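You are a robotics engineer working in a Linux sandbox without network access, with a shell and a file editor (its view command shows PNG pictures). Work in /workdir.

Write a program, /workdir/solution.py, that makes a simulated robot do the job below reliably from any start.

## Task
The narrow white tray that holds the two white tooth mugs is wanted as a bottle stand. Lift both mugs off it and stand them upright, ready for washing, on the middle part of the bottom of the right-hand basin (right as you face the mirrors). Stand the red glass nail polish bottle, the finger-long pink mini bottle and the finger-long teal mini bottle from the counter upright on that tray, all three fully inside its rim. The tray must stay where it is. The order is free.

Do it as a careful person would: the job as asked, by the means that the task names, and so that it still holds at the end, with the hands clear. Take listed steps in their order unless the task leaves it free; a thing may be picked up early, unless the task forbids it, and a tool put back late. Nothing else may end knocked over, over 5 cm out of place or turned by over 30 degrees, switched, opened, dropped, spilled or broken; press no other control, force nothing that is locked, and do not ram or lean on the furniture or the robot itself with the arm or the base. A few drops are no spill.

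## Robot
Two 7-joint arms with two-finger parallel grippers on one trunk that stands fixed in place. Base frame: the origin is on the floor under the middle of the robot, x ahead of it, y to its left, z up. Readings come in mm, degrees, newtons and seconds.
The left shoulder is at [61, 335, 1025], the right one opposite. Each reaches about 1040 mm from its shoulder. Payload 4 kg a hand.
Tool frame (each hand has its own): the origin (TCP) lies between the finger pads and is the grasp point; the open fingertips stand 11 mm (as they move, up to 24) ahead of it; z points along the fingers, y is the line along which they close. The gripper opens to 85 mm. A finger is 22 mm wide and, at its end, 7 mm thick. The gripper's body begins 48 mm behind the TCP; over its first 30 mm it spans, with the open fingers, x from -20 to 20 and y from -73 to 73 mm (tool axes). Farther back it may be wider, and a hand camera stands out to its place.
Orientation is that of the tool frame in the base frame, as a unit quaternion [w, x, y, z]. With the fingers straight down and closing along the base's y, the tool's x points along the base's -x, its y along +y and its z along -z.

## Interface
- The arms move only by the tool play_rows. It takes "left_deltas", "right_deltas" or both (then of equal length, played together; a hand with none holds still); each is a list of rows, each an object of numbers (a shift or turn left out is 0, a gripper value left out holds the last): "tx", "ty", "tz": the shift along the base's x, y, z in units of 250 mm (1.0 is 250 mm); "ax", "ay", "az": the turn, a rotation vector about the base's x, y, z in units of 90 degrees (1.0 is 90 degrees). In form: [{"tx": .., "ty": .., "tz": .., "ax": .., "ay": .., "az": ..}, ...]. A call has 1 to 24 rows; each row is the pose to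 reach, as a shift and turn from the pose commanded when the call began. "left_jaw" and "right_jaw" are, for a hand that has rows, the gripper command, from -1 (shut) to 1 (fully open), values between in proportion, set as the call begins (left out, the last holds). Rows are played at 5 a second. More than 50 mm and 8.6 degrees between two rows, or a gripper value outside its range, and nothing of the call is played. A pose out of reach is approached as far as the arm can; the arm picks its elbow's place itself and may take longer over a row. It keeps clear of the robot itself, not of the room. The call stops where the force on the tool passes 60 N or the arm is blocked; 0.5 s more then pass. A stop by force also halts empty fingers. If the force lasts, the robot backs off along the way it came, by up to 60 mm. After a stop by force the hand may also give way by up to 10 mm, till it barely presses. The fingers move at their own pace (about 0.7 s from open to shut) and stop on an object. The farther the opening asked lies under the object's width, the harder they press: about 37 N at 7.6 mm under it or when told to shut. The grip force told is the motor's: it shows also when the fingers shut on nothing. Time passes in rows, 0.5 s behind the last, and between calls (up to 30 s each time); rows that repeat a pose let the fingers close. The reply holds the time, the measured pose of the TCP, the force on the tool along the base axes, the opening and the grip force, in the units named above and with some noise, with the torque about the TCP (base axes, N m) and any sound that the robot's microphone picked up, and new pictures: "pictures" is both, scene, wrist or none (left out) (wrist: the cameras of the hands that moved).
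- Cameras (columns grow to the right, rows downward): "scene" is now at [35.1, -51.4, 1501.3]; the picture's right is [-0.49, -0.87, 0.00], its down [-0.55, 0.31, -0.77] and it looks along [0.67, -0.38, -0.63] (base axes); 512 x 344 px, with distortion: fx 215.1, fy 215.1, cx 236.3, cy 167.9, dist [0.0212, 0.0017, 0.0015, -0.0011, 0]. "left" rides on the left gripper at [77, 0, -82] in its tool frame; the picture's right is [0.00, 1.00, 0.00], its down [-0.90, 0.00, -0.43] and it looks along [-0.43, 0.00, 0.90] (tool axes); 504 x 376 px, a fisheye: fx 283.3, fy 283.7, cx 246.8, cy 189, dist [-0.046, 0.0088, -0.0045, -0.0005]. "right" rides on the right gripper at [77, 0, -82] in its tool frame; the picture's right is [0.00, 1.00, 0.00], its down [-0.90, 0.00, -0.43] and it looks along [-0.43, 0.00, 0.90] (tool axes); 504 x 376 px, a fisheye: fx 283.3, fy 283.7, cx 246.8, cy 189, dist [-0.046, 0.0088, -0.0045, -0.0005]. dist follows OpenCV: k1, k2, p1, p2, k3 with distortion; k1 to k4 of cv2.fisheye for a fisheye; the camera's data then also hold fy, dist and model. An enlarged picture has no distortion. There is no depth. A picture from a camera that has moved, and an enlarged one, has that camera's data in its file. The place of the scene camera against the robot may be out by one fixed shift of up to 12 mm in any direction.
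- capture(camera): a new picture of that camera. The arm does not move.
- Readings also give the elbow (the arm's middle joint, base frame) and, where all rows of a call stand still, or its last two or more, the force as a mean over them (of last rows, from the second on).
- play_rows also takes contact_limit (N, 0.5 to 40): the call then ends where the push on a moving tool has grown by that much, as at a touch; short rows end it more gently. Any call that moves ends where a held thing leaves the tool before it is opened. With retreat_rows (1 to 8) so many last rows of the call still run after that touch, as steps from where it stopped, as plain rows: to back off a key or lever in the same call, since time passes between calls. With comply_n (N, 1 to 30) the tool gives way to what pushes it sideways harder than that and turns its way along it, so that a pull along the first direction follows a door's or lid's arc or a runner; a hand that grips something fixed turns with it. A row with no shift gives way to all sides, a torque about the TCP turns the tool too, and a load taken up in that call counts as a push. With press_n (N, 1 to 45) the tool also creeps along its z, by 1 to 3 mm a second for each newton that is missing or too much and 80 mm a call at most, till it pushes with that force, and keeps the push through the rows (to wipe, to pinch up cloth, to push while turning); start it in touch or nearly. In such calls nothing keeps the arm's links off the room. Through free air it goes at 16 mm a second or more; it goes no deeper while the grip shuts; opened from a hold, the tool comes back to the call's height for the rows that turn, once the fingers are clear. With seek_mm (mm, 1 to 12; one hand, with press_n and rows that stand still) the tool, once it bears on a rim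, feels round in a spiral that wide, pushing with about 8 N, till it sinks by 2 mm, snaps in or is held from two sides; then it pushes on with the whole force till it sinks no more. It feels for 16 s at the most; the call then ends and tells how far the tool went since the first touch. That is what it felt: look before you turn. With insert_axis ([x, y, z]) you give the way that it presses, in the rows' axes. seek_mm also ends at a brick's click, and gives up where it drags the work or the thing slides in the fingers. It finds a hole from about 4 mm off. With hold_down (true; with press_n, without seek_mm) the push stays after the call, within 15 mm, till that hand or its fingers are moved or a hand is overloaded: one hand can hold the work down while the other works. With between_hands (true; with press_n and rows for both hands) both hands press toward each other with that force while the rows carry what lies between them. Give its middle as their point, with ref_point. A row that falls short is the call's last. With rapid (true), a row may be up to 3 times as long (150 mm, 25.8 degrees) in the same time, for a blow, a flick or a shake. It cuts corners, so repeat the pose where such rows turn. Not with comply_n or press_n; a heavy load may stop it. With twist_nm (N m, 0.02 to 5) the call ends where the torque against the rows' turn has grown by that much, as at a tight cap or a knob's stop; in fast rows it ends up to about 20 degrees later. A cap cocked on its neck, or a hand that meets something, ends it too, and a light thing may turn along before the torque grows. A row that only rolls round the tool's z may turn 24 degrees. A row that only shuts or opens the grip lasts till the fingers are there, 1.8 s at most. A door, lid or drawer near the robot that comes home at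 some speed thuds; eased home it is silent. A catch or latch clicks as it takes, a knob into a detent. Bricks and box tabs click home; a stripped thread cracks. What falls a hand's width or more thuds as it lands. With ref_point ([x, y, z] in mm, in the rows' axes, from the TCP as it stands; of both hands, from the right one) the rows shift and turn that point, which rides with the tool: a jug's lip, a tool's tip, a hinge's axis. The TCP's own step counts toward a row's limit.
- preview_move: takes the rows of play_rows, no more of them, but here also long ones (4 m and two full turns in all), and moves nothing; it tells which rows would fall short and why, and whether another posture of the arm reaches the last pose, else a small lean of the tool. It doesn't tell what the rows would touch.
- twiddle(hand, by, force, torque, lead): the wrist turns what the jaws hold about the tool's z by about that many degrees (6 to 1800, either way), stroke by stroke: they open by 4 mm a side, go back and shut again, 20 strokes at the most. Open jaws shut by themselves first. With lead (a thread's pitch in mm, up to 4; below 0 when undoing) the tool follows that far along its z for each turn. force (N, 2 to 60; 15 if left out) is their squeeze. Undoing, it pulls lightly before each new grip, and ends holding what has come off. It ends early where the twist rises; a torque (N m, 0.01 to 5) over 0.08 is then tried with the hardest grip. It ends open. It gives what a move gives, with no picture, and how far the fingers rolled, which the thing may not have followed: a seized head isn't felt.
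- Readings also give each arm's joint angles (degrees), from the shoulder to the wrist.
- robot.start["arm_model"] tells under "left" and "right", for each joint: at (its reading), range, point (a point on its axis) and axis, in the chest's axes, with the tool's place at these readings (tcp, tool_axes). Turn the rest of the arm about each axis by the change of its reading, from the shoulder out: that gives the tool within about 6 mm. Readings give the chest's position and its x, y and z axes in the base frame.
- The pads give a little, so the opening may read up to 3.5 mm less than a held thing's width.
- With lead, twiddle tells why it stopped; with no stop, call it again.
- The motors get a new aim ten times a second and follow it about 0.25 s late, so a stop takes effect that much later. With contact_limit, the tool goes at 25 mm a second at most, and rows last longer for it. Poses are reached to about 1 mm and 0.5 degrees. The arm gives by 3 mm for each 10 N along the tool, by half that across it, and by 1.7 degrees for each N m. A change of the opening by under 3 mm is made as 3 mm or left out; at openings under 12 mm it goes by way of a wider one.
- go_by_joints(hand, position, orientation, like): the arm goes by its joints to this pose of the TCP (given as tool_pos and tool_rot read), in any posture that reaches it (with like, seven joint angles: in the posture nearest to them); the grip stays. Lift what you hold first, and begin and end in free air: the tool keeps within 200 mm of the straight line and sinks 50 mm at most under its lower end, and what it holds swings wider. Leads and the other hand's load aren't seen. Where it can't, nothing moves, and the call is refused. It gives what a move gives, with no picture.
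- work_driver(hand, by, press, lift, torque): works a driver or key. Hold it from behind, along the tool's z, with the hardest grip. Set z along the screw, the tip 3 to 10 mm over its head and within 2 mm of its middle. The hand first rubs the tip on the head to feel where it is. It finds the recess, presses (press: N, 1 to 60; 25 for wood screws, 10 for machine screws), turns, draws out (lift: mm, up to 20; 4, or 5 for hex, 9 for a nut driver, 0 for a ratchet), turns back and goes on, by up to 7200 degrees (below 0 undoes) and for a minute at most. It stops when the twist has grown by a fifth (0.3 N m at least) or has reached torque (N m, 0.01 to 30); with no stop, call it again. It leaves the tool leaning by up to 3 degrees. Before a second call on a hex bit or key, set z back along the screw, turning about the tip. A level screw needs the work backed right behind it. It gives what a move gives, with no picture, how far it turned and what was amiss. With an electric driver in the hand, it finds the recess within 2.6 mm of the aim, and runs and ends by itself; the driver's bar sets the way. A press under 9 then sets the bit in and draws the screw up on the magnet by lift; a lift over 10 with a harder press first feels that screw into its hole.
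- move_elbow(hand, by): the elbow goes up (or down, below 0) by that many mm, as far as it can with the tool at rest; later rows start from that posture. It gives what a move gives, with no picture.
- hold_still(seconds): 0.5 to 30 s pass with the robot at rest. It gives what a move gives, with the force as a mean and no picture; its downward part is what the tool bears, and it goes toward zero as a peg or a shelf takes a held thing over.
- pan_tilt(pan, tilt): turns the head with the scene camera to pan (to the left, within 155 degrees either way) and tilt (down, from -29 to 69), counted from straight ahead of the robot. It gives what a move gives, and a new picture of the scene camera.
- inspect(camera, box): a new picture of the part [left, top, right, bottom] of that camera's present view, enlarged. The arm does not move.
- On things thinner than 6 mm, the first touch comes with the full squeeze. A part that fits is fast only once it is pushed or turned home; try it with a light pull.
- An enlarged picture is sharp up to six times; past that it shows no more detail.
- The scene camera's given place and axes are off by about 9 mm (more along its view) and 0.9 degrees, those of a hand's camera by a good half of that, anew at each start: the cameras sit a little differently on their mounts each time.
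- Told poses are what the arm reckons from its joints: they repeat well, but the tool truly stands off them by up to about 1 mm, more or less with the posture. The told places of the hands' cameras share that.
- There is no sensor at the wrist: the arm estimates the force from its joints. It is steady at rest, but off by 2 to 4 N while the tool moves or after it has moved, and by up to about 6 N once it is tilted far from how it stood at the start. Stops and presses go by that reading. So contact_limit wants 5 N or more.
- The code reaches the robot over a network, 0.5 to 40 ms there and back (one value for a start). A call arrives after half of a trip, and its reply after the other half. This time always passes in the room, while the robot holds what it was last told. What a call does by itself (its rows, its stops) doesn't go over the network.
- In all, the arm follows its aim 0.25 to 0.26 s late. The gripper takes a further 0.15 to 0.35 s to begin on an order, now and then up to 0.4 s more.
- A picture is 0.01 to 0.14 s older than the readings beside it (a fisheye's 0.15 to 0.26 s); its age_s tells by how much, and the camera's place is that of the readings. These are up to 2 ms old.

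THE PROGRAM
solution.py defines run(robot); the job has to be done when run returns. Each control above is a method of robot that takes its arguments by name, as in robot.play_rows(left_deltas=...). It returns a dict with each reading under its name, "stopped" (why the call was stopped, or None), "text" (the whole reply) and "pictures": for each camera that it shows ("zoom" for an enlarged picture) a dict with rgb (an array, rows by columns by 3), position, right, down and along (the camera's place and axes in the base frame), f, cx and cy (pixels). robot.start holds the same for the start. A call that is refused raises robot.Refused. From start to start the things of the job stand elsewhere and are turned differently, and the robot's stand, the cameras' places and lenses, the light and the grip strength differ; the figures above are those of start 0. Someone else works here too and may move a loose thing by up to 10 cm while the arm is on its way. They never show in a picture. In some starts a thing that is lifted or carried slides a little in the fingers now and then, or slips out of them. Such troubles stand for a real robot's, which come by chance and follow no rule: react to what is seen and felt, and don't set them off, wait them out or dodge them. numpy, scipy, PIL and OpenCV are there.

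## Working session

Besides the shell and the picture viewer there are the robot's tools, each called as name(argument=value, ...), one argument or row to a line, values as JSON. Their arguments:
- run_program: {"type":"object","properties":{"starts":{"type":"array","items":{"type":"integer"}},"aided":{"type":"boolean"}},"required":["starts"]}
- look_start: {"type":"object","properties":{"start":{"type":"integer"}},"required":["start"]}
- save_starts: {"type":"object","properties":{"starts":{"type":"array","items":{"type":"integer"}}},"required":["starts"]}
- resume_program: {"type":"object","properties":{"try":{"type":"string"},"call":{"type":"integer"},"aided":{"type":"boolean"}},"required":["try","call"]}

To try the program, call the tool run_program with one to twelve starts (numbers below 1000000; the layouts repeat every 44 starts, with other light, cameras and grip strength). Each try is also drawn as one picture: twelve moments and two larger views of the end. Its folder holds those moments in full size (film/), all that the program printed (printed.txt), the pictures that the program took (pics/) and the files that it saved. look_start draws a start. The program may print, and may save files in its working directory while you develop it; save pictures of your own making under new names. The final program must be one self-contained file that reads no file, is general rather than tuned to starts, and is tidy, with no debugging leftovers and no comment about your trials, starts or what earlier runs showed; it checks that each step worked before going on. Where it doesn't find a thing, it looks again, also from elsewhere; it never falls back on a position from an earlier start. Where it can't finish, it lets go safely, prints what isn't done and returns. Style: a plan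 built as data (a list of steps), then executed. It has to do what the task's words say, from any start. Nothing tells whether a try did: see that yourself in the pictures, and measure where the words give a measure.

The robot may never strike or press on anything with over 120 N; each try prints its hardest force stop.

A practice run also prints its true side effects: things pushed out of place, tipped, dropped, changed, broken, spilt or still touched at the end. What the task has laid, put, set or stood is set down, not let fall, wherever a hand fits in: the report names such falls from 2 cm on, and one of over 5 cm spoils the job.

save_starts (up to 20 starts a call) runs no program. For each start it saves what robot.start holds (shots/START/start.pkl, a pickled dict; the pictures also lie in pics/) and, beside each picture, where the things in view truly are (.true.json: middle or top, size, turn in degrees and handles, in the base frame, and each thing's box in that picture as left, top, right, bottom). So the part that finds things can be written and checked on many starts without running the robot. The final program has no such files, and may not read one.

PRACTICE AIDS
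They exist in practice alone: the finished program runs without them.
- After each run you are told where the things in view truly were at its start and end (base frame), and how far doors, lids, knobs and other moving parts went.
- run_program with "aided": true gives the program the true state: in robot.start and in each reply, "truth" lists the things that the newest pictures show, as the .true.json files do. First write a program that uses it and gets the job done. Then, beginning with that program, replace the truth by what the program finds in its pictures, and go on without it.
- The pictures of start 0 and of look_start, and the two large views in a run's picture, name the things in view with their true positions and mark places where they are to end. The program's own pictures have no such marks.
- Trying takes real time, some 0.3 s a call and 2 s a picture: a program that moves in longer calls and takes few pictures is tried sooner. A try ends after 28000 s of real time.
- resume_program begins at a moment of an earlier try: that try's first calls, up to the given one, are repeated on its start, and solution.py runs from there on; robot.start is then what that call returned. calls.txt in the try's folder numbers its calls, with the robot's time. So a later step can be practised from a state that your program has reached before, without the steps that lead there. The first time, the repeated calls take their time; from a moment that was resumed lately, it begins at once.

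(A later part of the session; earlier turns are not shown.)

```bash
cd /workdir && cat src/e_space.py src/f_joints.py
```

```text
# ---------------------------------------------------------------- room to move in

FURNITURE_BOXES = (
    ((COUNTER_FRONT_U, -1200, 0), (400, 1200, COUNTER_Z)),
    ((WALL_U, -1200, 0), (400, 1200, 2500)),
    ((-1500, -1300, 0), (400, -1100, 2500)),
    ((-1500, 1020, 0), (400, 1200, 2500)),
    ((BASIN_FRONT_U, OTHER_BASIN_V - BASIN_HALF_V, 0), (400, 1200, LEDGE_Z)),
    ((100, OTHER_BASIN_V - 160, 0), (400, 1200, 1100)),
    ((-105, BASIN_HALF_V, 0), (400, 1200, 860)),           # a rag between the basins
    ((COUNTER_FRONT_U, -1200, 0), (400, -635, 905)),       # a hair dryer and other clutter
    ((170, -1200, 0), (400, -680, 1100)),
)
FURNITURE_RODS = (
    ((170, -5, 1006), (105, -5, 1002), 12),                # the tap's spout and lever
    ((105, -5, 1002), (80, -5, 980), 12),
    ((175, -5, 1052), (132, -5, 1048), 12),
    ((200, -100, 935), (235, -335, 935), 14),              # a squeegee on the ledge
    ((220, -215, 940), (283, -225, 1105), 16),
    ((248, -596, 825), (248, -660, 825), 25),              # the dryer's plug
)
HOLLOW_PROFILES = (                                        # outward direction, then (distance, z) from foot to rim
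    ((-1, 0), ((0, BOTTOM_Z), (72, BOTTOM_Z), (92, 860), (100, LEDGE_Z))),
    ((1, 0), ((100, BOTTOM_Z), (122, 860), (LEDGE_FRONT_U, LEDGE_Z))),
    *(((0, side), ((160, BOTTOM_Z), (211, 857), (278, LEDGE_Z))) for side in (-1, 1)),
)
TOWEL_HOOK = np.array([270.0, 268.0, 1490.0])
TOWEL_HEM = np.array([[280, 158, 1116], [226, 171, 996], [158, 222, 1068], [190, 298, 1062],
                      [277, 315, 982], [283, 366, 1102]], float)
TOWEL_WAIST = np.array([[280, 190, 1240], [225, 195, 1240], [165, 235, 1240], [149, 307, 1239],
                        [240, 325, 1240], [283, 340, 1240]], float)


def to_box(points, low, high):
    outside = np.maximum(np.float32(low) - points, points - np.float32(high))
    return np.sqrt(np.square(np.maximum(outside, 0)).sum(-1)) + np.minimum(outside.max(-1), 0)


def to_rod(points, start, end, radius):
    offset, along = points - np.float32(start), np.float32(end) - np.float32(start)
    offset = offset - np.clip(offset @ along / (along @ along), 0, 1)[..., None] * along
    return np.sqrt(np.square(offset).sum(-1)) - radius


def to_cylinder(points, low, high, radius, bore=-np.inf):
    from_axis = np.hypot(points[..., 0], points[..., 1])
    radial = np.maximum(from_axis - radius, bore - from_axis)
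    axial = np.maximum(low - points[..., 2], points[..., 2] - high)
    return np.hypot(np.maximum(radial, 0), np.maximum(axial, 0)) + np.minimum(np.maximum(radial, axial), 0)


def hollow_walls():
    """The planes that bound the basin's hollow, as inward normals and offsets."""
    normals, offsets = [], []
    for outward, profile in HOLLOW_PROFILES:
        for (near, low), (far, high) in zip(profile, profile[1:]):
            normals.append(unit(np.r_[np.multiply(outward, low - high), far - near]))
            offsets.append(normals[-1] @ np.r_[np.multiply(outward, near), low])
    return np.float32(normals), np.float32(offsets)


def to_furniture(points):
    normals, offsets = hollow_walls()
    block = to_box(points, (BASIN_FRONT_U + 5, 5 - BASIN_HALF_V, 0), (BASIN_BACK_U, BASIN_HALF_V - 5, LEDGE_Z - 5)) - 5
    parts = [np.maximum(block, (points @ normals.T - offsets).min(-1)),
             to_cylinder(points - np.float32(PLUG), -40, 4, 33), to_cylinder(points - np.float32(TAP), -10, 143, 25)]
    parts += [to_box(points, *box) for box in FURNITURE_BOXES] + [to_rod(points, *rod) for rod in FURNITURE_RODS]
    for v in MIRROR_VS:
        beside = np.hypot(points[..., 1] - v, np.maximum(MIRROR_ROUND_Z - points[..., 2], 0)) - MIRROR_RADIUS
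        parts.append(np.maximum(beside, MIRROR_U - points[..., 0]))
    return np.min(parts, 0)


def towel_sheet():
    """Points all over the towel that hangs between the mirrors."""
    hem, waist = (np.concatenate([np.linspace(a, b, 16) for a, b in zip(ring, ring[1:])])
                  for ring in (TOWEL_HEM, TOWEL_WAIST))
    return np.concatenate([np.linspace(hem, waist, 24), np.linspace(waist, TOWEL_HOOK, 12)]).reshape(-1, 3)


class DistanceField:
    """A distance function, tabulated inside a box."""

    def __init__(self, exact, low, high, step):
        self.exact, self.low, self.step = exact, np.float32(low), step
        axes = [np.arange(a, b, step) for a, b in zip(low, high)]
        self.table = np.stack([exact(np.float32(grid([u], *axes[1:]))) for u in axes[0]]).reshape([len(a) for a in axes])

    def __call__(self, points):
        cells = (points - self.low) / self.step
        values = map_coordinates(self.table, np.moveaxis(cells, -1, 0), order=1, cval=np.nan)
        beyond = np.isnan(values)
        if beyond.any():
            values[beyond] = self.exact(points[beyond])
        return values


@functools.cache
def furniture_field():
    return DistanceField(to_furniture, (-500, -800, 790), (310, 560, 1460), 7.0)


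@functools.cache
def towel_field():
    sheet = cKDTree(towel_sheet())
    near = DistanceField(lambda points: np.minimum(sheet.query(points, distance_upper_bound=100)[0], 100),
                         (50, 60, 890), (310, 470, 1560), 7.0)
    near.exact = lambda points: 100.0
    return near


def finger_tip(width):
    """How far the fingertips stand ahead of the grasp point."""
    return np.sqrt(57.5 ** 2 - (width / 2 - 5.5) ** 2) - 33


def finger_balls(width):
    """Balls (x, y, z, radius; tool frame) that fill both fingers at this opening."""
    half, tip = width / 2, finger_tip(width)
    balls = [(x, half + 3.5, tip - back, 3.5) for x in (-7.5, 0, 7.5) for back in (3.5, 11, 19)]
    balls += [(x, half + 6.5, tip - back, 6.5) for x in (-4.5, 4.5) for back in (22, 32)]
    balls += [(x, half + 8, tip - 44.5, 7) for x in (-12, 0, 12)]
    balls += [(x, y, z, 9) for x in (-5, 5) for y, z in np.linspace((half + 25.7, tip - 51), (30 + 0.4 * width, -85), 3)]
    balls += [(x, half / 2 + 10, tip / 2 - 60, 7) for x in (-12, 12)]
    return np.float32(balls + [(x, -y, z, radius) for x, y, z, radius in balls])


def finger_blocks(width):
    """The corners of blocks (tool frame) that cover what the hand's own camera sees of it."""
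    half, tip = width / 2, finger_tip(width)
    blocks = [grid([-11, 11], [half, half + 7], [tip, tip - 38]),
              grid([-7, 7], [half + 6, half + 14], [tip - 10, tip - 50]),
              np.r_[grid([-20, 20], [half + 1, half + 15], [tip - 38, tip - 48]), grid([-20, 20], [5, 20], [-85])],
              np.r_[grid([-14, 14], [half + 8, half + 34], [tip - 44, tip - 54]), grid([-14, 14], [25, 40 + 0.4 * width], [-88])],
              grid([-20, 20], [0, 28], [-48, -85])]
    return blocks + [block * [1, -1, 1] for block in blocks]


BODY_BALLS = np.float32(
    [(x, y, -62, 14) for x in (-6, 6) for y in (-16, 16)]
    + [(0, y, -100, 34) for y in (-10, 10)] + [(0, 0, z, 42) for z in (-130, -160)]
    + [(0, 0, z, 48) for z in (-195, -230, -270, -309)]
    + [(-42, y, z, 14) for y in (-10, 10) for z in (-74, -95)]
    + [(x, y, z, 15) for x in (70, 86) for y in (-12, 12) for z in (-77, -92)] + [(50, 0, -105, 20)]
    + [(60, y, -165, 24) for y in (-25, 0, 25)])


def hand_balls(*widths):
    return np.concatenate([finger_balls(width) for width in widths] + [BODY_BALLS])


def thing_balls(shape, pose):
    """Balls that line a thing's surface."""
    balls = []
    for low, high, radius in shape.solids:
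        size = min(radius, 8.0)
        for height in np.linspace(low + size, high - size, max(2, round((high - low) / 18))):
            ring = circle(UP * height, radius - size, max(1, round((radius - size) / 2)))[0]
            balls.append(np.c_[pose.apply(ring), np.full(len(ring), size)])
    return np.float32(np.concatenate(balls))


def carried(balls, places, turns):
    """The balls' middles under each of many poses."""
    return balls[:, :3] @ np.swapaxes(np.float32(turns), -1, -2) + np.float32(places)[..., None, :]


def to_thing(points, shape, pose):
    local = (points - np.float32(pose.place)) @ np.float32(pose.turn)
    return np.min([to_cylinder(local, *solid, shape.bore) for solid in shape.solids], 0)


@dataclass
class Scene:
    """What is known of the loose things."""
    things: dict = field(default_factory=dict)
    tray: Pose = None
    failures: list = field(default_factory=list)           # tool poses at which something went wrong

    def moved(self, name, pose=None):
        """A copy with that thing at another pose, or taken away."""
        things = {other: place for other, place in self.things.items() if other != name}
        return replace(self, things=things if pose is None else {**things, name: pose})

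    def gaps(self, points, radii):
        """For each hard thing, the least gap between it and each set of balls."""
        gaps = [furniture_field()(points)] + [to_thing(points, SHAPES[name], pose) for name, pose in self.things.items()]
        if self.tray is not None:
            local = (points - np.float32(self.tray.place)) @ np.float32(self.tray.turn)
            corner = np.array([TRAY_HALF_LENGTH, TRAY_HALF_WIDTH, TRAY_RIM_Z - TRAY_FLOOR_Z])
            gaps[0] = np.minimum(gaps[0], to_box(local, -corner, corner))
        return np.array([(gap - radii).min(-1) for gap in gaps])

    def risk(self, balls, places, turns):
        """What it costs to have these balls at each pose: little in free air, more in the towel, most near hard things."""
        points = carried(balls, places, turns)
        gaps, cloth = self.gaps(points, balls[:, 3]), (towel_field()(points) - balls[:, 3]).min(-1)
        hard = np.where(gaps > 1.0, 14 * np.exp(-np.maximum(gaps, 0) / 6), np.inf)
        return hard.sum(0) + np.square(np.maximum(15 - cloth, 0) / 14)


# ---------------------------------------------------------------- postures and routes

UPPER_ARM, FOREARM, WRIST_TO_TOOL = 420.8, 314.4, 309.4
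JOINT_LOW = np.array([-175, -126, -175, 2, -175, -117, -175])
JOINT_HIGH = np.array([175, 126, 175, 145, 175, 117, 175])
JOINT_SIGNS = {"left": np.array([-1, 1, 1, 1, 1, 1, 1]), "right": np.array([1, 1, -1, 1, -1, 1, -1])}
JOINT_WEIGHTS = np.array([1, 1, 1, 1, 0.6, 0.6, 0.4]) / 70
TOOL_FLIP = np.diag([-1.0, -1.0, 1.0])
ELBOW_SWINGS = np.arange(-20.0, 81.0, 10.0)                # outward from straight up, about the line to the wrist


def azimuth(vectors):
    return np.degrees(np.arctan2(vectors[..., 1], vectors[..., 0]))


def polar(vectors):
    return np.degrees(np.arccos(np.clip(vectors[..., 2], -1, 1)))


class Linkage:
    """One arm's geometry, with shoulder and wrist taken as ball joints."""

    def __init__(self, side, chest):
        self.side, self.outward, self.chest = side, 1 if side == "left" else -1, chest
        self.mount = chest @ flat_pose(60, 330 * self.outward)

    def postures(self, places, turns, swings=ELBOW_SWINGS):
        """Joint angles and their strain for each tool pose, bend of the wrist and swing of the elbow."""
        turns = self.mount.turn.T @ turns
        wrist = (places - self.mount.place) @ self.mount.turn - WRIST_TO_TOOL * turns[..., 2]
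        span, axis = np.linalg.norm(wrist, axis=-1, keepdims=True), unit(wrist)
        along = np.minimum((UPPER_ARM ** 2 - FOREARM ** 2 + span ** 2) / (2 * span), UPPER_ARM - 0.01)
        up = unit(UP - axis[:, 2:] * axis) * np.sqrt(UPPER_ARM ** 2 - along ** 2)
        swing = np.radians(swings)[:, None]
        elbow = (along * axis)[:, None] + np.cos(swing) * up[:, None] + np.sin(swing) * self.outward * np.cross(up, axis)[:, None]
        q1, q2 = azimuth(elbow), polar(elbow / UPPER_ARM)
        upper = about_z(q1) @ about_y(q2)
        forearm = np.einsum("...ji,...j->...i", upper, unit(wrist[:, None] - elbow))
        q3, q4 = azimuth(forearm), polar(forearm)
        rest = np.swapaxes(upper @ about_z(q3) @ about_y(q4), -1, -2) @ (turns @ TOOL_FLIP)[:, None]
        sets = [(q1, q2, q3, q4, azimuth(bend * rest[..., 2]), bend * polar(rest[..., 2]),
                 azimuth(bend * rest[..., 2, :] * [-1, 1, 1])) for bend in (1, -1)]
        angles = np.stack([np.stack(each, -1) for each in sets], 1) * JOINT_SIGNS[self.side]
        margin = np.minimum(angles - JOINT_LOW, JOINT_HIGH - angles)
        strain = (3 * np.square(ramp(margin, 22, 0)).sum(-1) + 3 * np.square(ramp(angles[..., 3], 35, 10))
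                  + 2 * np.square(ramp(np.abs(angles[..., [1, 5]]), 20, 0)).sum(-1)
                  + np.square((swings - 30) / 70))
        trunk = self.trunk_gap(self.mount.apply(elbow), self.mount.apply(wrist)[:, None])[:, None]
        return angles, np.where((margin.min(-1) > 4) & (angles[..., 3] > 12) & (trunk > 0), strain, np.inf)

    def frames(self, angles):
        """Elbow, wrist, tool place and tool turn for each set of joint angles."""
        q = np.moveaxis(angles * JOINT_SIGNS[self.side], -1, 0)
        turn = self.mount.turn @ about_z(q[0]) @ about_y(q[1])
        elbow = self.mount.place + UPPER_ARM * turn[..., 2]
        turn = turn @ about_z(q[2]) @ about_y(q[3])
        wrist = elbow + FOREARM * turn[..., 2]
        turn = turn @ about_z(q[4]) @ about_y(q[5]) @ about_z(q[6]) @ TOOL_FLIP
        return elbow, wrist, wrist + WRIST_TO_TOOL * turn[..., 2], turn

    def trunk_gap(self, *points):
        ends = self.chest.apply([[0, 0, -400], [30, 0, 480]])
        return functools.reduce(np.minimum, [to_rod(some, *ends, 160) for some in points])

    def links(self, angles):
        """The arm as rods."""
        joints = [self.mount.place, *(part[0] for part in self.frames(np.array([angles]))[:3])]
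        return list(zip(joints, joints[1:], (55, 55, 85)))


@dataclass
class Stop:
    """A tool pose with a posture that reaches it."""
    pose: Pose
    angles: np.ndarray
    strain: float = 0.0


def over_the_edge(places):
    """How near a carried thing is to being over the floor, from 0 to 2."""
    return 2 * ramp(places[..., 0], -30, -120)


def joint_distance(some, others):
    return np.linalg.norm((some - others) * np.float32(JOINT_WEIGHTS), axis=-1)


def stops_at(linkage, poses, swings=ELBOW_SWINGS, most_strain=6.0):
    places, turns = np.array([pose.place for pose in poses]), np.array([pose.turn for pose in poses])
    angles, strain = linkage.postures(places, turns, swings)
    return [Stop(poses[at[0]], angles[at], strain[at]) for at in zip(*np.nonzero(strain < most_strain))]


class Router:
    """Finds a chain of moves by the joints through free air."""

    def __init__(self, linkage, scene, balls, other_links, load=None):
        self.linkage, self.scene, self.balls, self.other_links, self.load = linkage, scene, balls, other_links, load

    def gaps(self, elbows, wrists, places, turns):
        points = carried(self.balls, places, turns)
        arm = np.float32(np.swapaxes(np.linspace(elbows, wrists, 6), 0, 1))
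        points, radii = np.concatenate([points, arm], 1), np.r_[self.balls[:, 3], [55] * 6]
        others = np.min([to_rod(points, *link) for link in self.other_links] + [towel_field()(points)], 0)
        return np.minimum(self.scene.gaps(points, radii).min(0), (others - radii).min(-1))

    def leg_costs(self, start, ends):
        """What the legs from one set of joint angles to many cost; infinite where the tool would swing too wide."""
        elbows, wrists, places, turns = self.linkage.frames(np.linspace(start, ends, 7))
        offsets, along = places - places[0], unit(places[-1] - places[0])
        ahead = np.clip((offsets * along).sum(-1), 0, np.linalg.norm(offsets[-1], axis=-1))
        stray = np.linalg.norm(offsets - ahead[..., None] * along, axis=-1).max(0)
        sink = places[[0, -1], :, 2].min(0) - places[..., 2].min(0)
        fine = (stray < 150) & (sink < 30) & (self.linkage.trunk_gap(elbows, wrists, places).min(0) > -20)
        costs = joint_distance(start, ends) + stray / 100
        if self.load is not None:
            lean = polar(turns @ self.load.turn[:, 2])
            lean = lean.max(0) - lean[[0, -1]].max(0)
            fine &= stray < 100
            costs += lean / 20 + 4 * (start[5] * ends[:, 5] < 0) + over_the_edge(places).mean(0)
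            costs += 2 * ramp(places[..., 2], 1040, 1240).mean(0)
        return np.where(fine, costs, np.inf)

    def is_free(self, start, end):
        """Whether a leg keeps well clear of everything; near its ends it need only be as clear as they are."""
        parts = np.linspace(0, 1, int(np.clip(np.abs(end.angles - start.angles).max() / 3, 6, 45)))[:, None]
        elbows, wrists, places, turns = self.linkage.frames(start.angles + parts * (end.angles - start.angles))
        places = places + (1 - parts) * (start.pose.place - places[0])
        gaps = self.gaps(elbows, wrists, places, turns)
        gone = np.r_[0, np.cumsum(np.linalg.norm(np.diff(places, axis=0), axis=1))]
        return (gaps >= np.minimum(28, np.minimum(gaps[0] + 0.1 * gone, gaps[-1] + 0.1 * (gone[-1] - gone)) - 1)).all()

    def hubs(self, start, goal):
        """Stops in open air: near the ends of the route, between them and along the front of the basin."""
        first, last = start.pose, goal.pose
        poses = [pose.shifted(by) for pose in (first, last) for by in ([0, 0, 90], [-90, 0, 30], [-90, 0, 120])]
        for part, u, z in itertools.product((0.25, 0.5, 0.75), (-20, 50), (1030, 1090)):
            between = first.toward(last, part)
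            poses.append(Pose(np.array([u, between.place[1], z]), between.turn))
        turns = [about_z(spin) @ pose.turn for pose in (first, last) for spin in (-90, -45, 0, 45, 90)]
        if self.load is None:
            turns += [tool_turn(heading, 0) for heading in (0, 90, 180, 270)]
        places = grid([-150, -20], [-450, -300, -150, 0, 150], [1050, 1150])
        poses += [Pose(place, turn) for place in places for turn in turns]
        stops = stops_at(self.linkage, poses, np.array([-20.0, 0.0, 30.0, 60.0]))
        return self.in_the_open(stops + (self.wrist_turns(start.angles, goal.angles) if self.load is None else []))

    def wrist_turns(self, start, goal):
        """Stops scattered round the joints' direct way, by which an empty hand can change its wrist's posture."""
        angles = np.linspace(start, goal, 500) + np.random.default_rng(0).normal(0, [15, 15, 15, 20, 20, 20, 10], (500, 7))
        places, turns = self.linkage.frames(angles)[2:]
        fine = (((angles > JOINT_LOW + 10) & (angles < JOINT_HIGH - 10)).all(1) & (np.abs(angles[:, [1, 5]]) > 12).all(1)
                & (places[:, 0] > -450) & (places[:, 2] > 1000) & (places[:, 2] < 1400))
        return [Stop(Pose(places[i], turns[i]), angles[i], 4.0) for i in np.flatnonzero(fine)]

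    def in_the_open(self, stops):
        if not stops:
            return []
        gaps = self.gaps(*self.linkage.frames(np.array([stop.angles for stop in stops])))
        return [stop for stop, gap in zip(stops, gaps) if gap > 32]

    def route(self, start, goals):
        """The stops on the cheapest way to any of the goals, or None."""
        nodes = [start] + goals + self.hubs(start, goals[0])
        angles, ends = np.array([node.angles for node in nodes]), slice(1, 1 + len(goals))
        entry = np.array([node.strain * (1.0 if i <= len(goals) else 0.2) for i, node in enumerate(nodes)]) + 0.7
        ahead = 1.6 * (joint_distance(angles[:, None], angles[ends]) + entry[ends]).min(1)
        ahead[ends] = 0
        queue, before = [(0.0, 0.0, 0, 0)], {}
        for _ in range(4000):
            if not queue or len(before) > 250:
                break
            _, cost, node, parent = heapq.heappop(queue)
            if node in before or (node and not self.is_free(nodes[parent], nodes[node])):
                continue
            before[node] = parent
            if 1 <= node <= len(goals):
                chain = [node]
                while before[chain[0]]:
                    chain.insert(0, before[chain[0]])
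                return [nodes[i] for i in chain]
            costs = cost + self.leg_costs(angles[node], angles) + entry
            for i in np.flatnonzero(np.isfinite(costs)):
                heapq.heappush(queue, (costs[i] + ahead[i], costs[i], i, node))
        return None
```

```bash
cd /workdir && cat src/g_visit.py src/h_plan.py
```

```text
# ---------------------------------------------------------------- how to take and leave a thing

FULL_OPENING = 85.0
HEADINGS = np.arange(-180.0, 180.0, 10.0)
GRIP_TILTS = (0, 15, -15, 30, -30, 38, -38, 46, -46, 54, -54, 62)
OUT = np.array([-1.0, 0.0, 0.0])
LIFT = 22.0


def upright(pose):
    return pose.turn[2, 2] > 0.97


@dataclass
class Grip:
    """A way to hold a thing: its pose in the tool frame, and the opening when shut on it."""
    held: Pose
    width: float
    play: float
    surcharge: float = 0.0

    def opening(self, taking):
        """How wide the fingers stand when they come or go."""
        return self.width + self.play * (1.0 if taking else 0.7)


def loaded_balls(shape, grip):
    """The hand with its load; the load counts as a little slimmer, since it may start out close to something."""
    return np.r_[hand_balls(grip.width), thing_balls(shape, grip.held) - np.float32([0, 0, 0, 3])]


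def rim_grip(tilt, side):
    """One finger inside a mug and one outside, with the pads along its slightly slanting wall."""
    depth, lean = 19.0, np.radians(tilt)
    span = 11 * (np.cos(lean) + 1 / np.cos(lean)) + depth * abs(np.tan(lean))
    inner = np.sqrt(MUG.bore ** 2 - span ** 2 / 4)
    width, turn = MUG.radius - inner, from_vector([-2.5 * side, 0, 0]) @ tool_turn(0, tilt)
    tip = np.array([np.sign(tilt) * (span / 2 - 11 * np.cos(lean)), side * (inner + width / 2 - 0.8), MUG.height - depth])
    return Grip(Pose(tip - finger_tip(width) * turn[:, 2], turn).inverse(), width, 17.0, 4.0)


def cap_grip(shape, tilt):
    """The fingertips on a bottle's cap."""
    width, turn = 2 * shape.solids[1][2], tool_turn(0, tilt)
    touch = np.array([3 * np.sign(tilt), 0, shape.height - 6])
    return Grip(Pose(touch - (finger_tip(width) - 8) * turn[:, 2], turn).inverse(), width, shape.play, 9.0)


def grips_for(shape, pose):
    """The grips to choose from; a thin thing that lies is held by the fingertips."""
    if not upright(pose):
        height, width = shape.solids[0][1] * 0.62, min(2 * shape.radius, MUG.grip_width)
        return [Grip(Pose(UP * height + np.sign(tilt) * OUT * depth, tool_turn(0, tilt)).inverse(), width, 22.0, depth / 6)
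                for tilt in (46, -46, 54, -54, 62, -62) for depth in (0, 8, 12, 15)]
    grips = [Grip(Pose(UP * shape.grip_height, tool_turn(0, tilt)).inverse(), shape.grip_width, shape.play)
             for tilt in GRIP_TILTS]
    if shape is MUG:
        return grips + [rim_grip(tilt, side) for tilt in (18, -18, 27, -27, 36, -36) for side in (-1, 1)]
    return grips + [cap_grip(shape, tilt) for tilt in (8, -8, 20, -20)]


def empty_ways(tool):
    """Paths (shifts from the grasp) by which open fingers may leave a thing."""
    back = -tool.turn[:, 2]
    firsts = [65 * unit(back + lean) for lean in (0, 2 * back * [1, 1, 0], 1.2 * UP)]
    return [np.array([first, first + then]) for first in firsts for then in (first, 90 * OUT + 20 * UP, 80 * UP)]


def loaded_ways(tool):
    """Paths by which a held thing may leave its place; all begin straight up."""
    back = -tool.turn[:, 2]
    slants = [unit(back + 2 * back * [1, 1, 0]), back, unit(OUT + back * [1, 1, 0]) + 0.3 * UP]
    slants += [about_z(aside) @ OUT + 0.4 * UP for aside in (-12, 12)]
    ways = [(LIFT * UP, 125 * slant) for slant in slants]
    ways += [(60 * UP, 70 * UP), (60 * UP, 90 * back), (95 * UP, 90 * OUT + 10 * UP)]
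    return [np.array([first, first + then]) for first, then in ways]


def along_ways(ways, start):
    return np.array([np.r_[np.linspace(start, first, 4), np.linspace(first, last, 8)[1:]] for first, last in ways])


@dataclass
class Visit:
    """The tool's pose at a thing's place, with the paths and postures for coming and going."""
    cost: float
    side: str
    grip: Grip
    tool: Pose
    empty_way: np.ndarray
    loaded_way: np.ndarray
    entries: list
    exit: Stop


class Site:
    """All the ways in which a hand may take a thing from one pose, or leave it there.

    Its tables run over hand, grip, heading and the wrist's bend. Their costs start out as hopeful guesses and
    are worked out one by one, as far as needed.
    """

    def __init__(self, linkages, scene, name, pose, grips, taking):
        self.linkages, self.scene, self.shape = linkages, scene.moved(name), SHAPES[name]
        self.pose, self.grips, self.taking, self.visits = pose, grips, taking, {}
        spins, tools = pose.turn @ about_z(HEADINGS), [grip.held.inverse() for grip in grips]
        self.places = np.array([pose.place + spins @ tool.place for tool in tools])
        self.turns = np.array([spins @ tool.turn for tool in tools])
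        risk = np.array([self.scene.risk(hand_balls(grip.width, grip.opening(taking)), places, turns)
                         + grip.surcharge / 2 for grip, places, turns in zip(grips, self.places, self.turns)])
        risk += np.square(polar(-self.turns[..., 2]) / 70)
        for tool in scene.failures:
            if np.linalg.norm(tool.place - pose.place) < 100:
                risk += 8 * ramp((self.turns * tool.turn).sum((2, 3)), 2.7, 2.95)
        wrists = self.places - WRIST_TO_TOOL * self.turns[..., 2]
        spans = np.array([np.linalg.norm(wrists - linkage.mount.place, axis=-1) for linkage in linkages])
        self.bounds = np.where(spans < UPPER_ARM + FOREARM - 4, risk, np.inf)
        self.known = np.zeros(self.bounds.shape + (2,), bool)

    def tables(self):
        costs, postures = np.full(self.known.shape, np.inf, np.float32), np.zeros(self.known.shape + (7,), np.float32)
        for hand, linkage in enumerate(self.linkages):
            some = self.bounds[hand] < 60
            if some.any():
                angles, strain = linkage.postures(self.places[some], self.turns[some], ELBOW_SWINGS[1::2])
                costs[hand, some] = self.bounds[hand, some][:, None] + strain.min(2)
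                postures[hand, some] = np.take_along_axis(angles, strain.argmin(2)[..., None, None], 2)[:, :, 0]
        return costs, postures

    def hopes(self):
        """The table of costs; the more have been worked out, the less is hoped of the rest."""
        tried = len(self.visits)
        return self.tables[0] + np.float32(np.where(self.known, 0, 0.8 + 0.12 * tried if tried < 150 else np.inf))

    def way_costs(self, tool, shifts, balls):
        places = tool.place + shifts
        risk = self.scene.risk(balls, places, tool.turn)
        room = self.scene.gaps(carried(balls, places[:, -1], tool.turn), balls[:, 3]).min(0)
        return np.where(room > 12, 0.5 * risk.mean(1) + 0.3 * risk.max(1) + 2 * risk[:, -1], np.inf)

    def way_postures(self, linkage, tool, shifts, bend):
        """For each way and posture, the joint angles at its end and the strain along it."""
        places = tool.place + np.concatenate([0 * shifts[:, :1], shifts[:, [3, 7, 10]]], 1)
        angles, strain = linkage.postures(places.reshape(-1, 3), np.broadcast_to(tool.turn, (4 * len(places), 3, 3)))
        angles, strain = angles[:, bend].reshape(len(places), 4, -1, 7), strain[:, bend].reshape(len(places), 4, -1)
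        return angles[:, -1], strain.max(1) + np.square(np.abs(np.diff(angles, axis=1)).max((1, 3)) / 35)

    def work_out(self, hand, index, heading, bend):
        tool, grip = Pose(self.places[index, heading], self.turns[index, heading]), self.grips[index]
        ways = empty_ways(tool), loaded_ways(tool)
        shifts = along_ways(ways[0], -16 * tool.turn[:, 2]), along_ways(ways[1], LIFT * UP)
        balls = hand_balls(grip.opening(self.taking)), loaded_balls(self.shape, grip)
        costs = [self.way_costs(tool, *each) for each in zip(shifts, balls)]
        points = carried(balls[0], tool.place + shifts[0], tool.turn)
        gaps = (to_thing(points, self.shape, self.pose) - balls[0][:, 3]).min(-1)
        costs[0] += np.where(gaps.min(1) > 2, ramp(gaps[:, -1], 35, 10), np.inf) + 0.02 * np.arange(len(gaps))
        costs[1] += over_the_edge(self.pose.place + shifts[1][:, -1])
        angles, strains = zip(*(self.way_postures(self.linkages[hand], tool, each, bend) for each in shifts))
        totals = [cost[:, None] + 0.5 * strain for cost, strain in zip(costs, strains)]
        total = totals[0].min(0) + totals[1].min(0)
        best = total.argmin()
        picks = [each[:, best].argmin() for each in totals]
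        strain = np.maximum(strains[0][picks[0]], strains[1][picks[1]])
        ends = [[Stop(tool.shifted(ways[i][pick][-1]), posture, load) for posture, load in zip(angles[i][pick], strain)]
                for i, pick in enumerate(picks)]
        coming, going = ends if self.taking else ends[::-1]
        cost = self.bounds[hand, index, heading] + total[best] if strain[best] < 12 else np.inf
        return Visit(cost, self.linkages[hand].side, grip, tool, ways[0][picks[0]], ways[1][picks[1]],
                     [stop for stop in coming if stop.strain < strain[best] + 2], going[best])

    def visit(self, choice):
        if choice not in self.visits:
            self.visits[choice] = self.work_out(*choice)
            self.tables[0][choice], self.known[choice] = self.visits[choice].cost, True
        return self.visits[choice]

    def options(self, extra=0.0):
        """Its visits, the cheapest first."""
        extra = np.zeros(self.known.shape) + extra
        while np.isfinite((totals := self.hopes() + extra).min()):
            choice = np.unravel_index(totals.argmin(), totals.shape)
            if self.known[choice]:
                extra[choice] = np.inf
                yield self.visits[choice]
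            self.visit(choice)

    def options_from(self, angles):
        """The same for one arm with one grip that comes from these joint angles."""
        postures, axis = self.tables[1], self.grips[0].held.turn[:, 2]
        halfway = self.linkages[0].frames((postures + angles) / 2)[3] @ axis
        return self.options(joint_distance(postures, angles) + np.maximum(polar(halfway) - 15, 0) / 8
                            + 12 * (postures[..., 5] * angles[5] < 0))

    def least_bound(self):
        return self.bounds.min()

    def least_cost(self):
        return next((visit.cost for visit in self.options()), np.inf)


def carrying_costs(source, target):
    """For each pair of visits, the joints' way from one to the other and how far the thing leans halfway."""
    starts, ends = np.broadcast_arrays(source.tables[1][:, :, :, None], target.tables[1][:, :, None])
    costs = np.full(starts.shape[:-1], np.inf, np.float32)
    axes, lean = np.array([grip.held.turn[:, 2] for grip in source.grips]), polar(source.pose.turn[:, 2])
    for hand, linkage in enumerate(source.linkages):
        some = np.isfinite(source.tables[0][hand, :, :, None] + target.tables[0][hand, :, None])
        start, end = starts[hand][some], ends[hand][some]
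        halfway = np.einsum("nij,nj->ni", linkage.frames((start + end) / 2)[3], axes[some.nonzero()[0]])
        costs[hand][some] = joint_distance(start, end) + np.maximum(polar(halfway) - lean - 15, 0) / 8
    return costs


def transfers(source, target, limit=np.inf):
    """Costs under limit and pairs of visits with one hand, one grip and one bend of the wrist; the cheapest first."""
    if source.least_bound() + target.least_bound() >= limit:
        return
    way = carrying_costs(source, target)
    while (totals := source.hopes()[:, :, :, None] + target.hopes()[:, :, None] + way).min() < limit:
        choice = hand, index, first, last, bend = np.unravel_index(totals.argmin(), totals.shape)
        take, leave = (hand, index, first, bend), (hand, index, last, bend)
        if source.known[take] and target.known[leave]:
            way[choice] = np.inf
            yield float(totals[choice]), source.visit(take), target.visit(leave)
        if np.isfinite(target.visit(leave).cost):
            source.visit(take)


# ---------------------------------------------------------------- the plan

GOAL_HALF_U, GOAL_HALF_V = 75.0, 150.0                     # the flat middle part of the basin's bottom
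MUG_SPOTS = [flat_pose(u, v, z=BOTTOM_Z) for u, v in ((30, -108), (-26, -45), (15, 105), (-20, -108), (-26, 45))]
RELAY_SPOTS = [flat_pose(u, v, z=BOTTOM_Z) for u, v in ((-10, 65), (15, 115), (-15, 20), (-10, -65))]
SLOT_PATTERNS = [tuple(zip((-47, 0, 47), across)) for across in ((0, 0, 0), (-9, 0, 9), (9, 0, -9), (9, -9, 9), (-9, 9, -9))]
RELAY_SURCHARGE = 8.0


@dataclass
class Step:
    """One thing to do. A spot on the tray is given in the tray's frame, any other in the basin's."""
    action: str
    name: str = None
    spot: Pose = None
    on_tray: bool = False

    def target(self, scene):
        return scene.tray @ self.spot if self.on_tray else self.spot


def tray_margin(tray, point):
    """How far a point lies inside the tray's rim."""
    straight = np.array([TRAY_HALF_LENGTH, TRAY_HALF_WIDTH]) - TRAY_CORNER
    beyond = np.abs(tray.inverse().apply(point)[..., :2]) - straight
    return TRAY_CORNER - TRAY_WALL - np.linalg.norm(np.maximum(beyond, 0), axis=-1) - np.minimum(beyond.max(-1), 0)


def in_place(scene, name):
    pose, radius = scene.things.get(name), SHAPES[name].radius
    if pose is None or not upright(pose):
        return False
    if name in MUGS:
        return bool((np.abs(pose.place[:2]) + 0.7 * radius < [GOAL_HALF_U, GOAL_HALF_V]).all())
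    return scene.tray is not None and tray_margin(scene.tray, pose.place) > radius


def is_free(scene, name, spot, gap=6.0):
    balls = thing_balls(SHAPES[name], spot)
    return all((to_thing(balls[:, :3], SHAPES[other], pose) - balls[:, 3]).min() > gap
               for other, pose in scene.moved(name).things.items())


def ways_to_bring(linkages, scene, name, spot, limit=np.inf):
    """The ways to bring a thing to a spot with one hand, as costs and pairs of visits; the cheapest first."""
    if is_free(scene, name, spot):
        pose = scene.things[name]
        grips = grips_for(SHAPES[name], pose)
        source, target = (Site(linkages, scene, name, at, grips, at is pose) for at in (pose, spot))
        yield from transfers(source, target, limit)


def bringing_cost(*arguments):
    return next((cost for cost, _, _ in ways_to_bring(*arguments)), np.inf)


def carry_steps(linkages, scene, name, goals):
    """The cost and steps of the best way to any of the goals: directly, or by a stop in the basin for a new grip."""
    best = (np.inf, [])
    for rank, goal in enumerate(goals):
        if best[0] > 12 * rank:
            cost = bringing_cost(linkages, scene, name, goal.target(scene)) + 12 * rank
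            best = min(best, (cost, [goal]), key=lambda option: option[0])
    for goal, stop in itertools.product(goals[:2], RELAY_SPOTS):
        if best[0] > RELAY_SURCHARGE + 8 and np.linalg.norm(stop.place - scene.things[name].place) > 30:
            cost = RELAY_SURCHARGE + bringing_cost(linkages, scene, name, stop, best[0] - RELAY_SURCHARGE)
            if cost < best[0]:
                cost += bringing_cost(linkages, scene.moved(name, stop), name, goal.target(scene), best[0] - cost)
                best = min(best, (cost, [Step("leave", name, stop), goal]), key=lambda option: option[0])
    return best[0], [step for leave in best[1] for step in (replace(leave, action="take"), leave)]


def standing_cost(shape, spot):
    """What speaks against a place on the tray: the towel's hem, and too little ledge under it."""
    balls = thing_balls(shape, spot)
    cloth = (towel_field()(balls[:, :3]) - balls[:, 3]).min()
    support = min(spot.place[0] - LEDGE_FRONT_U, BASIN_HALF_V - abs(spot.place[1]))
    return 14 * ramp(cloth, 12, -6) + 4 * ramp(support, 25, 5)


def tray_goals(linkages, scene, names):
    """A slot on the tray for each of these bottles, in the order in which to fill them."""
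    others = functools.reduce(Scene.moved, names, scene)
    sites = {}

    def cost(option, measure):
        filled, total = others, 0.0
        for count, (name, slot) in enumerate(option):
            shape, spot = SHAPES[name], scene.tray @ flat_pose(*slot)
            key = (shape.height, slot, frozenset((SHAPES[other].height, at) for other, at in option[:count]))
            if key not in sites:
                site = Site(linkages, filled, name, spot, grips_for(shape, spot), False)
                sites[key] = (site, standing_cost(shape, spot) if is_free(filled, name, spot) else np.inf)
            total += sites[key][1] + measure(sites[key][0])
            filled = filled.moved(name, spot)
        return total

    options = [tuple(zip(order, slots)) for order in itertools.permutations(names)
               for pattern in SLOT_PATTERNS for slots in itertools.permutations(pattern, len(names))]
    best = (np.inf, ())
    for bound, option in sorted((cost(option, Site.least_bound), option) for option in options):
        if bound + 1.5 * len(names) >= best[0]:
            break
        best = min(best, (cost(option, Site.least_cost), option))
    return [Step("leave", name, flat_pose(*slot), True) for name, slot in best[1]]


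def make_plan(linkages, scene):
    """The steps that are still to do, as far as they can be done from here."""
    steps = []
    while mugs := [name for name in MUGS if name in scene.things and not in_place(scene, name)]:
        options = [carry_steps(linkages, scene, name, [Step("leave", name, spot) for spot in MUG_SPOTS
                                                       if is_free(scene, name, spot)]) for name in mugs]
        more = min(options, key=lambda option: option[0])[1]
        if not more:
            return steps
        steps += more
        scene = scene.moved(more[-1].name, more[-1].spot)
    bottles = [name for name in BOTTLES if name in scene.things and not in_place(scene, name)]
    if bottles and scene.tray is not None:
        for goal in tray_goals(linkages, scene, bottles):
            if more := carry_steps(linkages, scene, goal.name, [goal])[1]:
                steps += [Step("look_at_tray")] + more
                scene = scene.moved(goal.name, goal.target(scene))
    return steps
```

```bash
cd /workdir && cat src/i_hand.py src/j_watch.py
```

```text
# ---------------------------------------------------------------- the hands

class Trouble(Exception):
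    """A step has not worked out."""


class NoWay(Trouble):
    """A move could not be made, and nothing has moved."""


class Rig:
    """The robot, its newest readings, and the basin's frame as seen from its base."""

    def __init__(self, robot):
        self.robot, self.readings, self.room = robot, dict(robot.start), flat_pose(0, 0)

    def call(self, control, **arguments):
        try:
            reply = getattr(self.robot, control)(**arguments)
        except self.robot.Refused as refusal:
            raise NoWay(f"{control} was refused: {refusal}") from None
        self.readings.update(reply)
        return reply


class Imprint:
    """The edges that a thing showed the hand's camera when it was gripped, as points on it (tool frame)."""

    def __init__(self, view, shape, held):
        self.held = held
        strength = np.linalg.norm(view.thin_edges, axis=2)
        rows, columns = np.nonzero(strength > 0.6)
        rays = np.c_[(np.c_[columns, rows] - view.centre) / view.focal, np.ones(len(rows))] @ view.pose.turn.T
        depths = np.arange(36.0, 200.0, 2.0)
        gaps = to_thing(view.pose.place + rays[:, None] * depths[:, None], shape, held)
        least = gaps.min(1)
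        depth = depths[(gaps < np.maximum(least, 0)[:, None] + 0.5).argmax(1)]
        fingers = cv2.erode(view.free, np.ones((17, 17)))[rows, columns]
        on_it = np.flatnonzero(np.where(fingers > 1000, least < 2, (least < 0.3) & (depth < fingers - 10)))
        on_it = on_it[::1 + len(on_it) // 400]
        across = np.arctan2(*view.thin_edges[rows, columns][on_it].T[::-1]) / 2
        self.points = view.pose.place + rays[on_it] * depth[on_it, None]
        self.tangents = np.c_[-np.sin(across), np.cos(across), 0 * across] @ view.pose.turn.T

    def scores(self, view, slides, blur):
        """How well the picture fits each slide of (x, z, swivel) between the pads."""
        turns = np.swapaxes(about_y(slides[:, 2]), 1, 2)
        return view.match(self.points @ turns + slides[:, None, [0, 0, 1]] * [1, 0, 1], self.tangents @ turns, 1.0, blur)

    def follow(self, view):
        """The thing's pose in a later picture, and how well it fits."""
        if len(self.points) < 30:
            return self.held, 0.0

        def score(slides, blur):
            return self.scores(view, slides, blur) - 0.01 * np.log1p(np.square(slides).sum(1))

        steps = np.arange(-21, 21.1, 1.5)
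        guesses = grid(steps, steps, np.arange(-30, 31, 3))
        starts = [np.zeros(3)] + peaks(guesses, in_chunks(score, guesses, 4.0), [4, 4, 6], 4)
        fits = [polish_guess(score, start, [1, 1, 1.5], (4.0, 2.5, 1.5), 80) for start in starts]
        (x, z, swivel), quality = max(fits, key=lambda fit: fit[1])
        return Pose(np.array([x, 0, z]), about_y(swivel)) @ self.held, quality


@dataclass
class Load:
    """What a hand holds, and where it came from."""
    name: str
    grip: Grip
    origin: Pose
    imprint: Imprint = None

    @property
    def shape(self):
        return SHAPES[self.name]


class Hand:
    """One arm with its gripper and camera. All poses are in the basin's frame."""

    def __init__(self, rig, side):
        self.rig, self.side, self.load, self.parked = rig, side, None, False
        self.way_out = []                                  # poses that lead back into free air
        self.wide_picture = rig.readings["pictures"][side]
        self.camera = self.base_pose.inverse() @ View.told_pose(self.wide_picture)
        self.camera_error, self.camera_quality = camera_error(View(self.wide_picture, self.camera), self.width)

    def reading(self, name):
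        return np.array(self.rig.readings[f"{self.side}_{name}"], float)

    @property
    def base_pose(self):
        return Pose(self.reading("tool_pos"), Rotation.from_quat(np.roll(self.reading("tool_rot"), -1)).as_matrix())

    @property
    def pose(self):
        return self.rig.room.inverse() @ self.base_pose

    @property
    def angles(self):
        return self.reading("joint angles")

    @property
    def width(self):
        return float(self.reading("gripper_width"))

    @property
    def linkage(self):
        place, axes = (np.array(self.rig.readings[f"chest {name}"], float) for name in ("position", "axes"))
        return Linkage(self.side, self.rig.room.inverse() @ Pose(place, axes.T))

    # ---- moving

    def move(self, control, **arguments):
        """Make a call that moves, and see that the load is still there; returns why it was stopped, or None."""
        stopped = self.rig.call(control, **arguments)["stopped"]
        if stopped and self.load:
            self.rig.call("hold_still", seconds=1.0)
        if self.load and self.width < 0.3 * self.load.grip.width:
            name, self.load = self.load.name, None
            raise Trouble(f"the {name} has slipped out of the fingers")
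        return stopped

    def settle(self):
        self.move("hold_still", seconds=0.5)

    def play(self, shifts_and_turns, **options):
        rows = [dict(zip(("tx", "ty", "tz", "ax", "ay", "az"), np.r_[shift / 250, turn / 90].tolist()))
                for shift, turn in shifts_and_turns]
        return self.move("play_rows", **{f"{self.side}_deltas": rows}, **options)

    def glide(self, pose, stride=25.0, **options):
        """Go straight to a pose; returns what kept the hand from getting there, or None."""
        start, (distance, angle) = self.pose, self.pose.gap(pose)
        count = int(np.ceil(max(distance / stride, angle / 6, 1)))
        path = [self.rig.room @ start.toward(pose, (i + 1) / count) for i in range(count)]
        for first in range(0, count, 24):
            start = self.base_pose
            if stopped := self.play([(each.place - start.place, to_vector(each.turn @ start.turn.T))
                                     for each in path[first:first + 24]], **options):
                return stopped
        short = self.base_pose.place - path[-1].place
        if np.linalg.norm(short) < 2.5:
            return None
        self.play([(np.clip(short, -25, 25), 0 * short)])  # ease off, so that the next rows count from here
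        return f"it was held back by {np.linalg.norm(short):.0f} mm"

    def go(self, pose, **options):
        """As glide, but it has to get there."""
        hindrance = self.glide(pose, **options)
        distance, angle = self.pose.gap(pose)
        if distance > 4 or angle > 3:
            raise Trouble(f"the {self.side} hand fell short: {hindrance}")

    def set_opening(self, width):
        jaw = float(np.clip(2 * width / FULL_OPENING - 1, -1, 1))
        self.play([(0 * UP, 0 * UP)] * 4, **{f"{self.side}_jaw": jaw})

    def back_out(self):
        while self.way_out:
            self.glide(self.way_out[0])
            self.way_out.pop(0)

    def swing(self, stop, splits=2):
        """Go to a stop by the joints; if that is refused, in shorter legs and at last in a straight line."""
        target = self.rig.room @ stop.pose
        try:
            stopped = self.move("go_by_joints", hand=self.side, position=target.place.tolist(),
                                orientation=np.roll(Rotation.from_matrix(target.turn).as_quat(), 1).tolist(),
                                like=stop.angles.tolist())
        except NoWay:
            if not splits:
                return self.go(stop.pose)
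            angles = (self.angles + stop.angles) / 2
            for part in (Stop(Pose(*self.linkage.frames(angles)[2:]), angles), stop):
                self.swing(part, splits - 1)
            return None
        if stopped:
            raise Trouble(f"the {self.side} arm was stopped on its way: {stopped}")
        return None

    def travel(self, goals, scene, other):
        """Go through free air to the handiest of these stops."""
        self.back_out()
        balls = loaded_balls(self.load.shape, self.load.grip) if self.load else hand_balls(self.width)
        router = Router(self.linkage, scene, balls, other.linkage.links(other.angles), self.load and self.load.grip.held)
        route = router.route(Stop(self.pose, self.angles), goals) if goals else None
        if route is None:
            raise NoWay(f"there is no free way for the {self.side} arm")
        self.parked = False
        for stop in route:
            if np.abs(stop.angles - self.angles).max() < 12 and self.pose.gap(stop.pose)[0] < 60:
                self.go(stop.pose)
            else:
                self.swing(stop)

    # ---- looking

    def look(self, points=None):
        """A picture of the part of the view that holds these points (or all of it), with the fingers blanked out."""
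        if points is None:
            picture = self.rig.call("capture", camera=self.side)["pictures"][self.side]
        else:
            wide = View(self.wide_picture, self.pose @ self.camera @ self.camera_error)
            pixels = wide.project(points)
            low, high = np.clip(pixels.min(0), 0, wide.size - 60), np.clip(pixels.max(0), 60, wide.size)
            reply = self.rig.call("inspect", camera=self.side, box=np.r_[low, high].round().tolist())
            picture = reply["pictures"]["zoom"]
        view = View(picture, self.rig.room.inverse() @ View.told_pose(picture) @ self.camera_error)
        for block in finger_blocks(self.width):
            view.hide(self.pose.apply(block))
        return view

    def look_at_load(self):
        """A picture of the load, in the tool's frame."""
        self.settle()
        held = self.load.imprint.held if self.load.imprint else self.load.grip.held
        view = self.look(box_round(self.pose @ held, self.load.shape, 14))
        view.pose = self.pose.inverse() @ view.pose
        return view

    def follow_load(self):
        """See how the load sits in the fingers by now; returns whether it has shifted much."""
        before = self.load.grip.held
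        held, quality = self.load.imprint.follow(self.look_at_load())
        distance, angle = before.gap(held)
        if quality > 0.3 and (distance > 1.5 or angle > 1.5):
            self.load.grip = replace(self.load.grip, held=held)
            return distance > 7 or angle > 6
        return False


# ---------------------------------------------------------------- looking for the things

@dataclass(frozen=True)
class Area:
    """A part of the furniture on which things may be."""
    low: tuple
    high: tuple

    def places(self, step):
        return grid(*(np.arange(a, b, step) for a, b in zip(self.low, self.high)))

    def holds(self, point):
        return bool(((point[:2] > np.subtract(self.low, 15)) & (point[:2] < np.add(self.high, 15))).all())

    def tiles(self):
        cuts = [np.linspace(a, b, 1 + int(np.ceil((b - a) / 230))) for a, b in zip(self.low, self.high)]
        spans = itertools.product(*(zip(cut, cut[1:]) for cut in cuts))
        return [Area(*zip(*span)) for span in spans]

    def corners(self, scene):
        z = support(scene, np.mean([self.low, self.high], 0)[None])[0]
        return grid(*([a - 40, b + 40] for a, b in zip(self.low, self.high)), [z, z + 95])


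LEDGE = Area((150, -280), (270, 300))
BOTTOM = Area((-75, -200), (110, 200))
COUNTER = Area((-90, -640), (272, -296))


def support(scene, places):
    """The height of the surface at each (u, v)."""
    u, v = places[:, 0], np.abs(places[:, 1])
    ledge = np.full(len(places), TRAY_FLOOR_Z)
    if scene.tray is not None:
        ledge[tray_margin(scene.tray, np.c_[places[:, :2], ledge]) < 0] = LEDGE_Z
    hollow = np.interp(v, *zip(*HOLLOW_PROFILES[-1][1]))
    return np.where(places[:, 1] < -BASIN_HALF_V, COUNTER_Z, np.where(u > LEDGE_FRONT_U - 10, ledge, hollow))


def box_round(pose, shape, margin):
    reach = shape.radius + margin
    return pose.apply(grid([-reach, reach], [-reach, reach], [-margin / 2, shape.height + margin / 2]))


def with_hidden(view, things, depth=None):
    """The same view, knowing what these things and the towel cover."""
    view = copy.copy(view)
    for i in range(len(TOWEL_HEM) - 1):
        view.hide(np.r_[TOWEL_HEM[i:i + 2], TOWEL_WAIST[i:i + 2]], view.local(TOWEL_HEM[i:i + 2])[:, 2].min())
    for name, pose in things.items():
        hide_thing(view, SHAPES[name], pose, depth)
    return view


@dataclass
class Find:
    pose: Pose
    edges: float
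    colours: float
    shape: Shape

    @property
    def middle(self):
        return self.pose.apply(UP * self.shape.height / 2)[:2]

    @property
    def score(self):
        """Over 1 where the thing is surely there."""
        if self.shape is MUG:
            return min(self.edges / 0.36, self.colours / 0.3 + 0.5)
        return min((self.edges + 0.5 * self.colours) / 0.62, self.colours / 0.3)


def find_standing(view, scene, shape, places, step, trust=0.0):
    def placing(some):
        return np.c_[some, support(scene, some)], np.tile(UP, (len(some), 1))

    return Find(*fit_thing(view, shape, placing, places, [0.7 * step] * 2, trust), shape)


def find_lying(view, scene, shape, places, step, trust=0.0):
    def placing(some):
        axes = about_z(some[:, 2])[..., 0]
        middles = np.c_[some[:, :2], support(scene, some) + shape.lying_height]
        return middles - axes * shape.height / 2, axes

    turns = np.arange(0, 360, 15)
    guesses = np.c_[np.repeat(places, len(turns), 0), np.tile(turns, len(places))]
    return Find(*fit_thing(view, shape, placing, guesses, [0.7 * step, 0.7 * step, 7], trust), shape)


def free_places(scene, shape, places):
    """Those places where the thing would not be inside the furniture or another thing."""
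    middles = np.float32(np.c_[places, support(scene, places) + shape.radius + 8])
    free = furniture_field()(middles) > 0.75 * shape.radius
    for name, pose in scene.things.items():
        apart = np.linalg.norm(places - pose.apply(UP * SHAPES[name].height / 2)[:2], axis=1)
        free &= apart > 0.8 * (shape.radius + SHAPES[name].radius)
    return places[free]


def find_in(view, scene, shape, area, lying):
    """The best fits of a thing anywhere in an area, leaving out what the known things take up in the picture."""
    view = with_hidden(view, scene.things, depth=0)
    for finder, step in [(find_standing, 4.0)] + [(find_lying, 7.0)] * lying:
        if len(places := free_places(scene, shape, area.places(step))):
            yield finder(view, scene, shape, places, step)


def find_near(view, scene, name, reach=24.0):
    """A thing close to where it is believed to be."""
    shape, pose, others = SHAPES[name], scene.things[name], scene.moved(name)
    places = pose.apply(UP * shape.height / 2)[:2] + Area((-reach, -reach), (reach, reach)).places(2.5)
    finder = find_standing if upright(pose) else find_lying
    return finder(with_hidden(view, others.things), others, shape, places, 2.5, trust=0.6)


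def find_tray(view, scene, guesses):
    return fit_tray(with_hidden(view, scene.things), guesses)


def search_tray(views, scene):
    """The tray anywhere on the ledge, but under the things there if there are several; None if it doesn't show."""
    on_ledge = [pose.place for pose in scene.things.values() if LEDGE.holds(pose.place) and upright(pose)]
    yaws, fits = np.arange(-90, 90, 6), [(None, 0.25)]
    for tile, view in views:
        places = tile.places(4.0)
        if len(on_ledge) > 1:
            places = places[np.linalg.norm(places - np.mean(on_ledge, 0)[:2], axis=1) < 30]
        if len(places):
            fits.append(find_tray(view, scene, np.c_[np.repeat(places, len(yaws), 0), np.tile(yaws, len(places))]))
    return max(fits, key=lambda fit: fit[1])[0]
```

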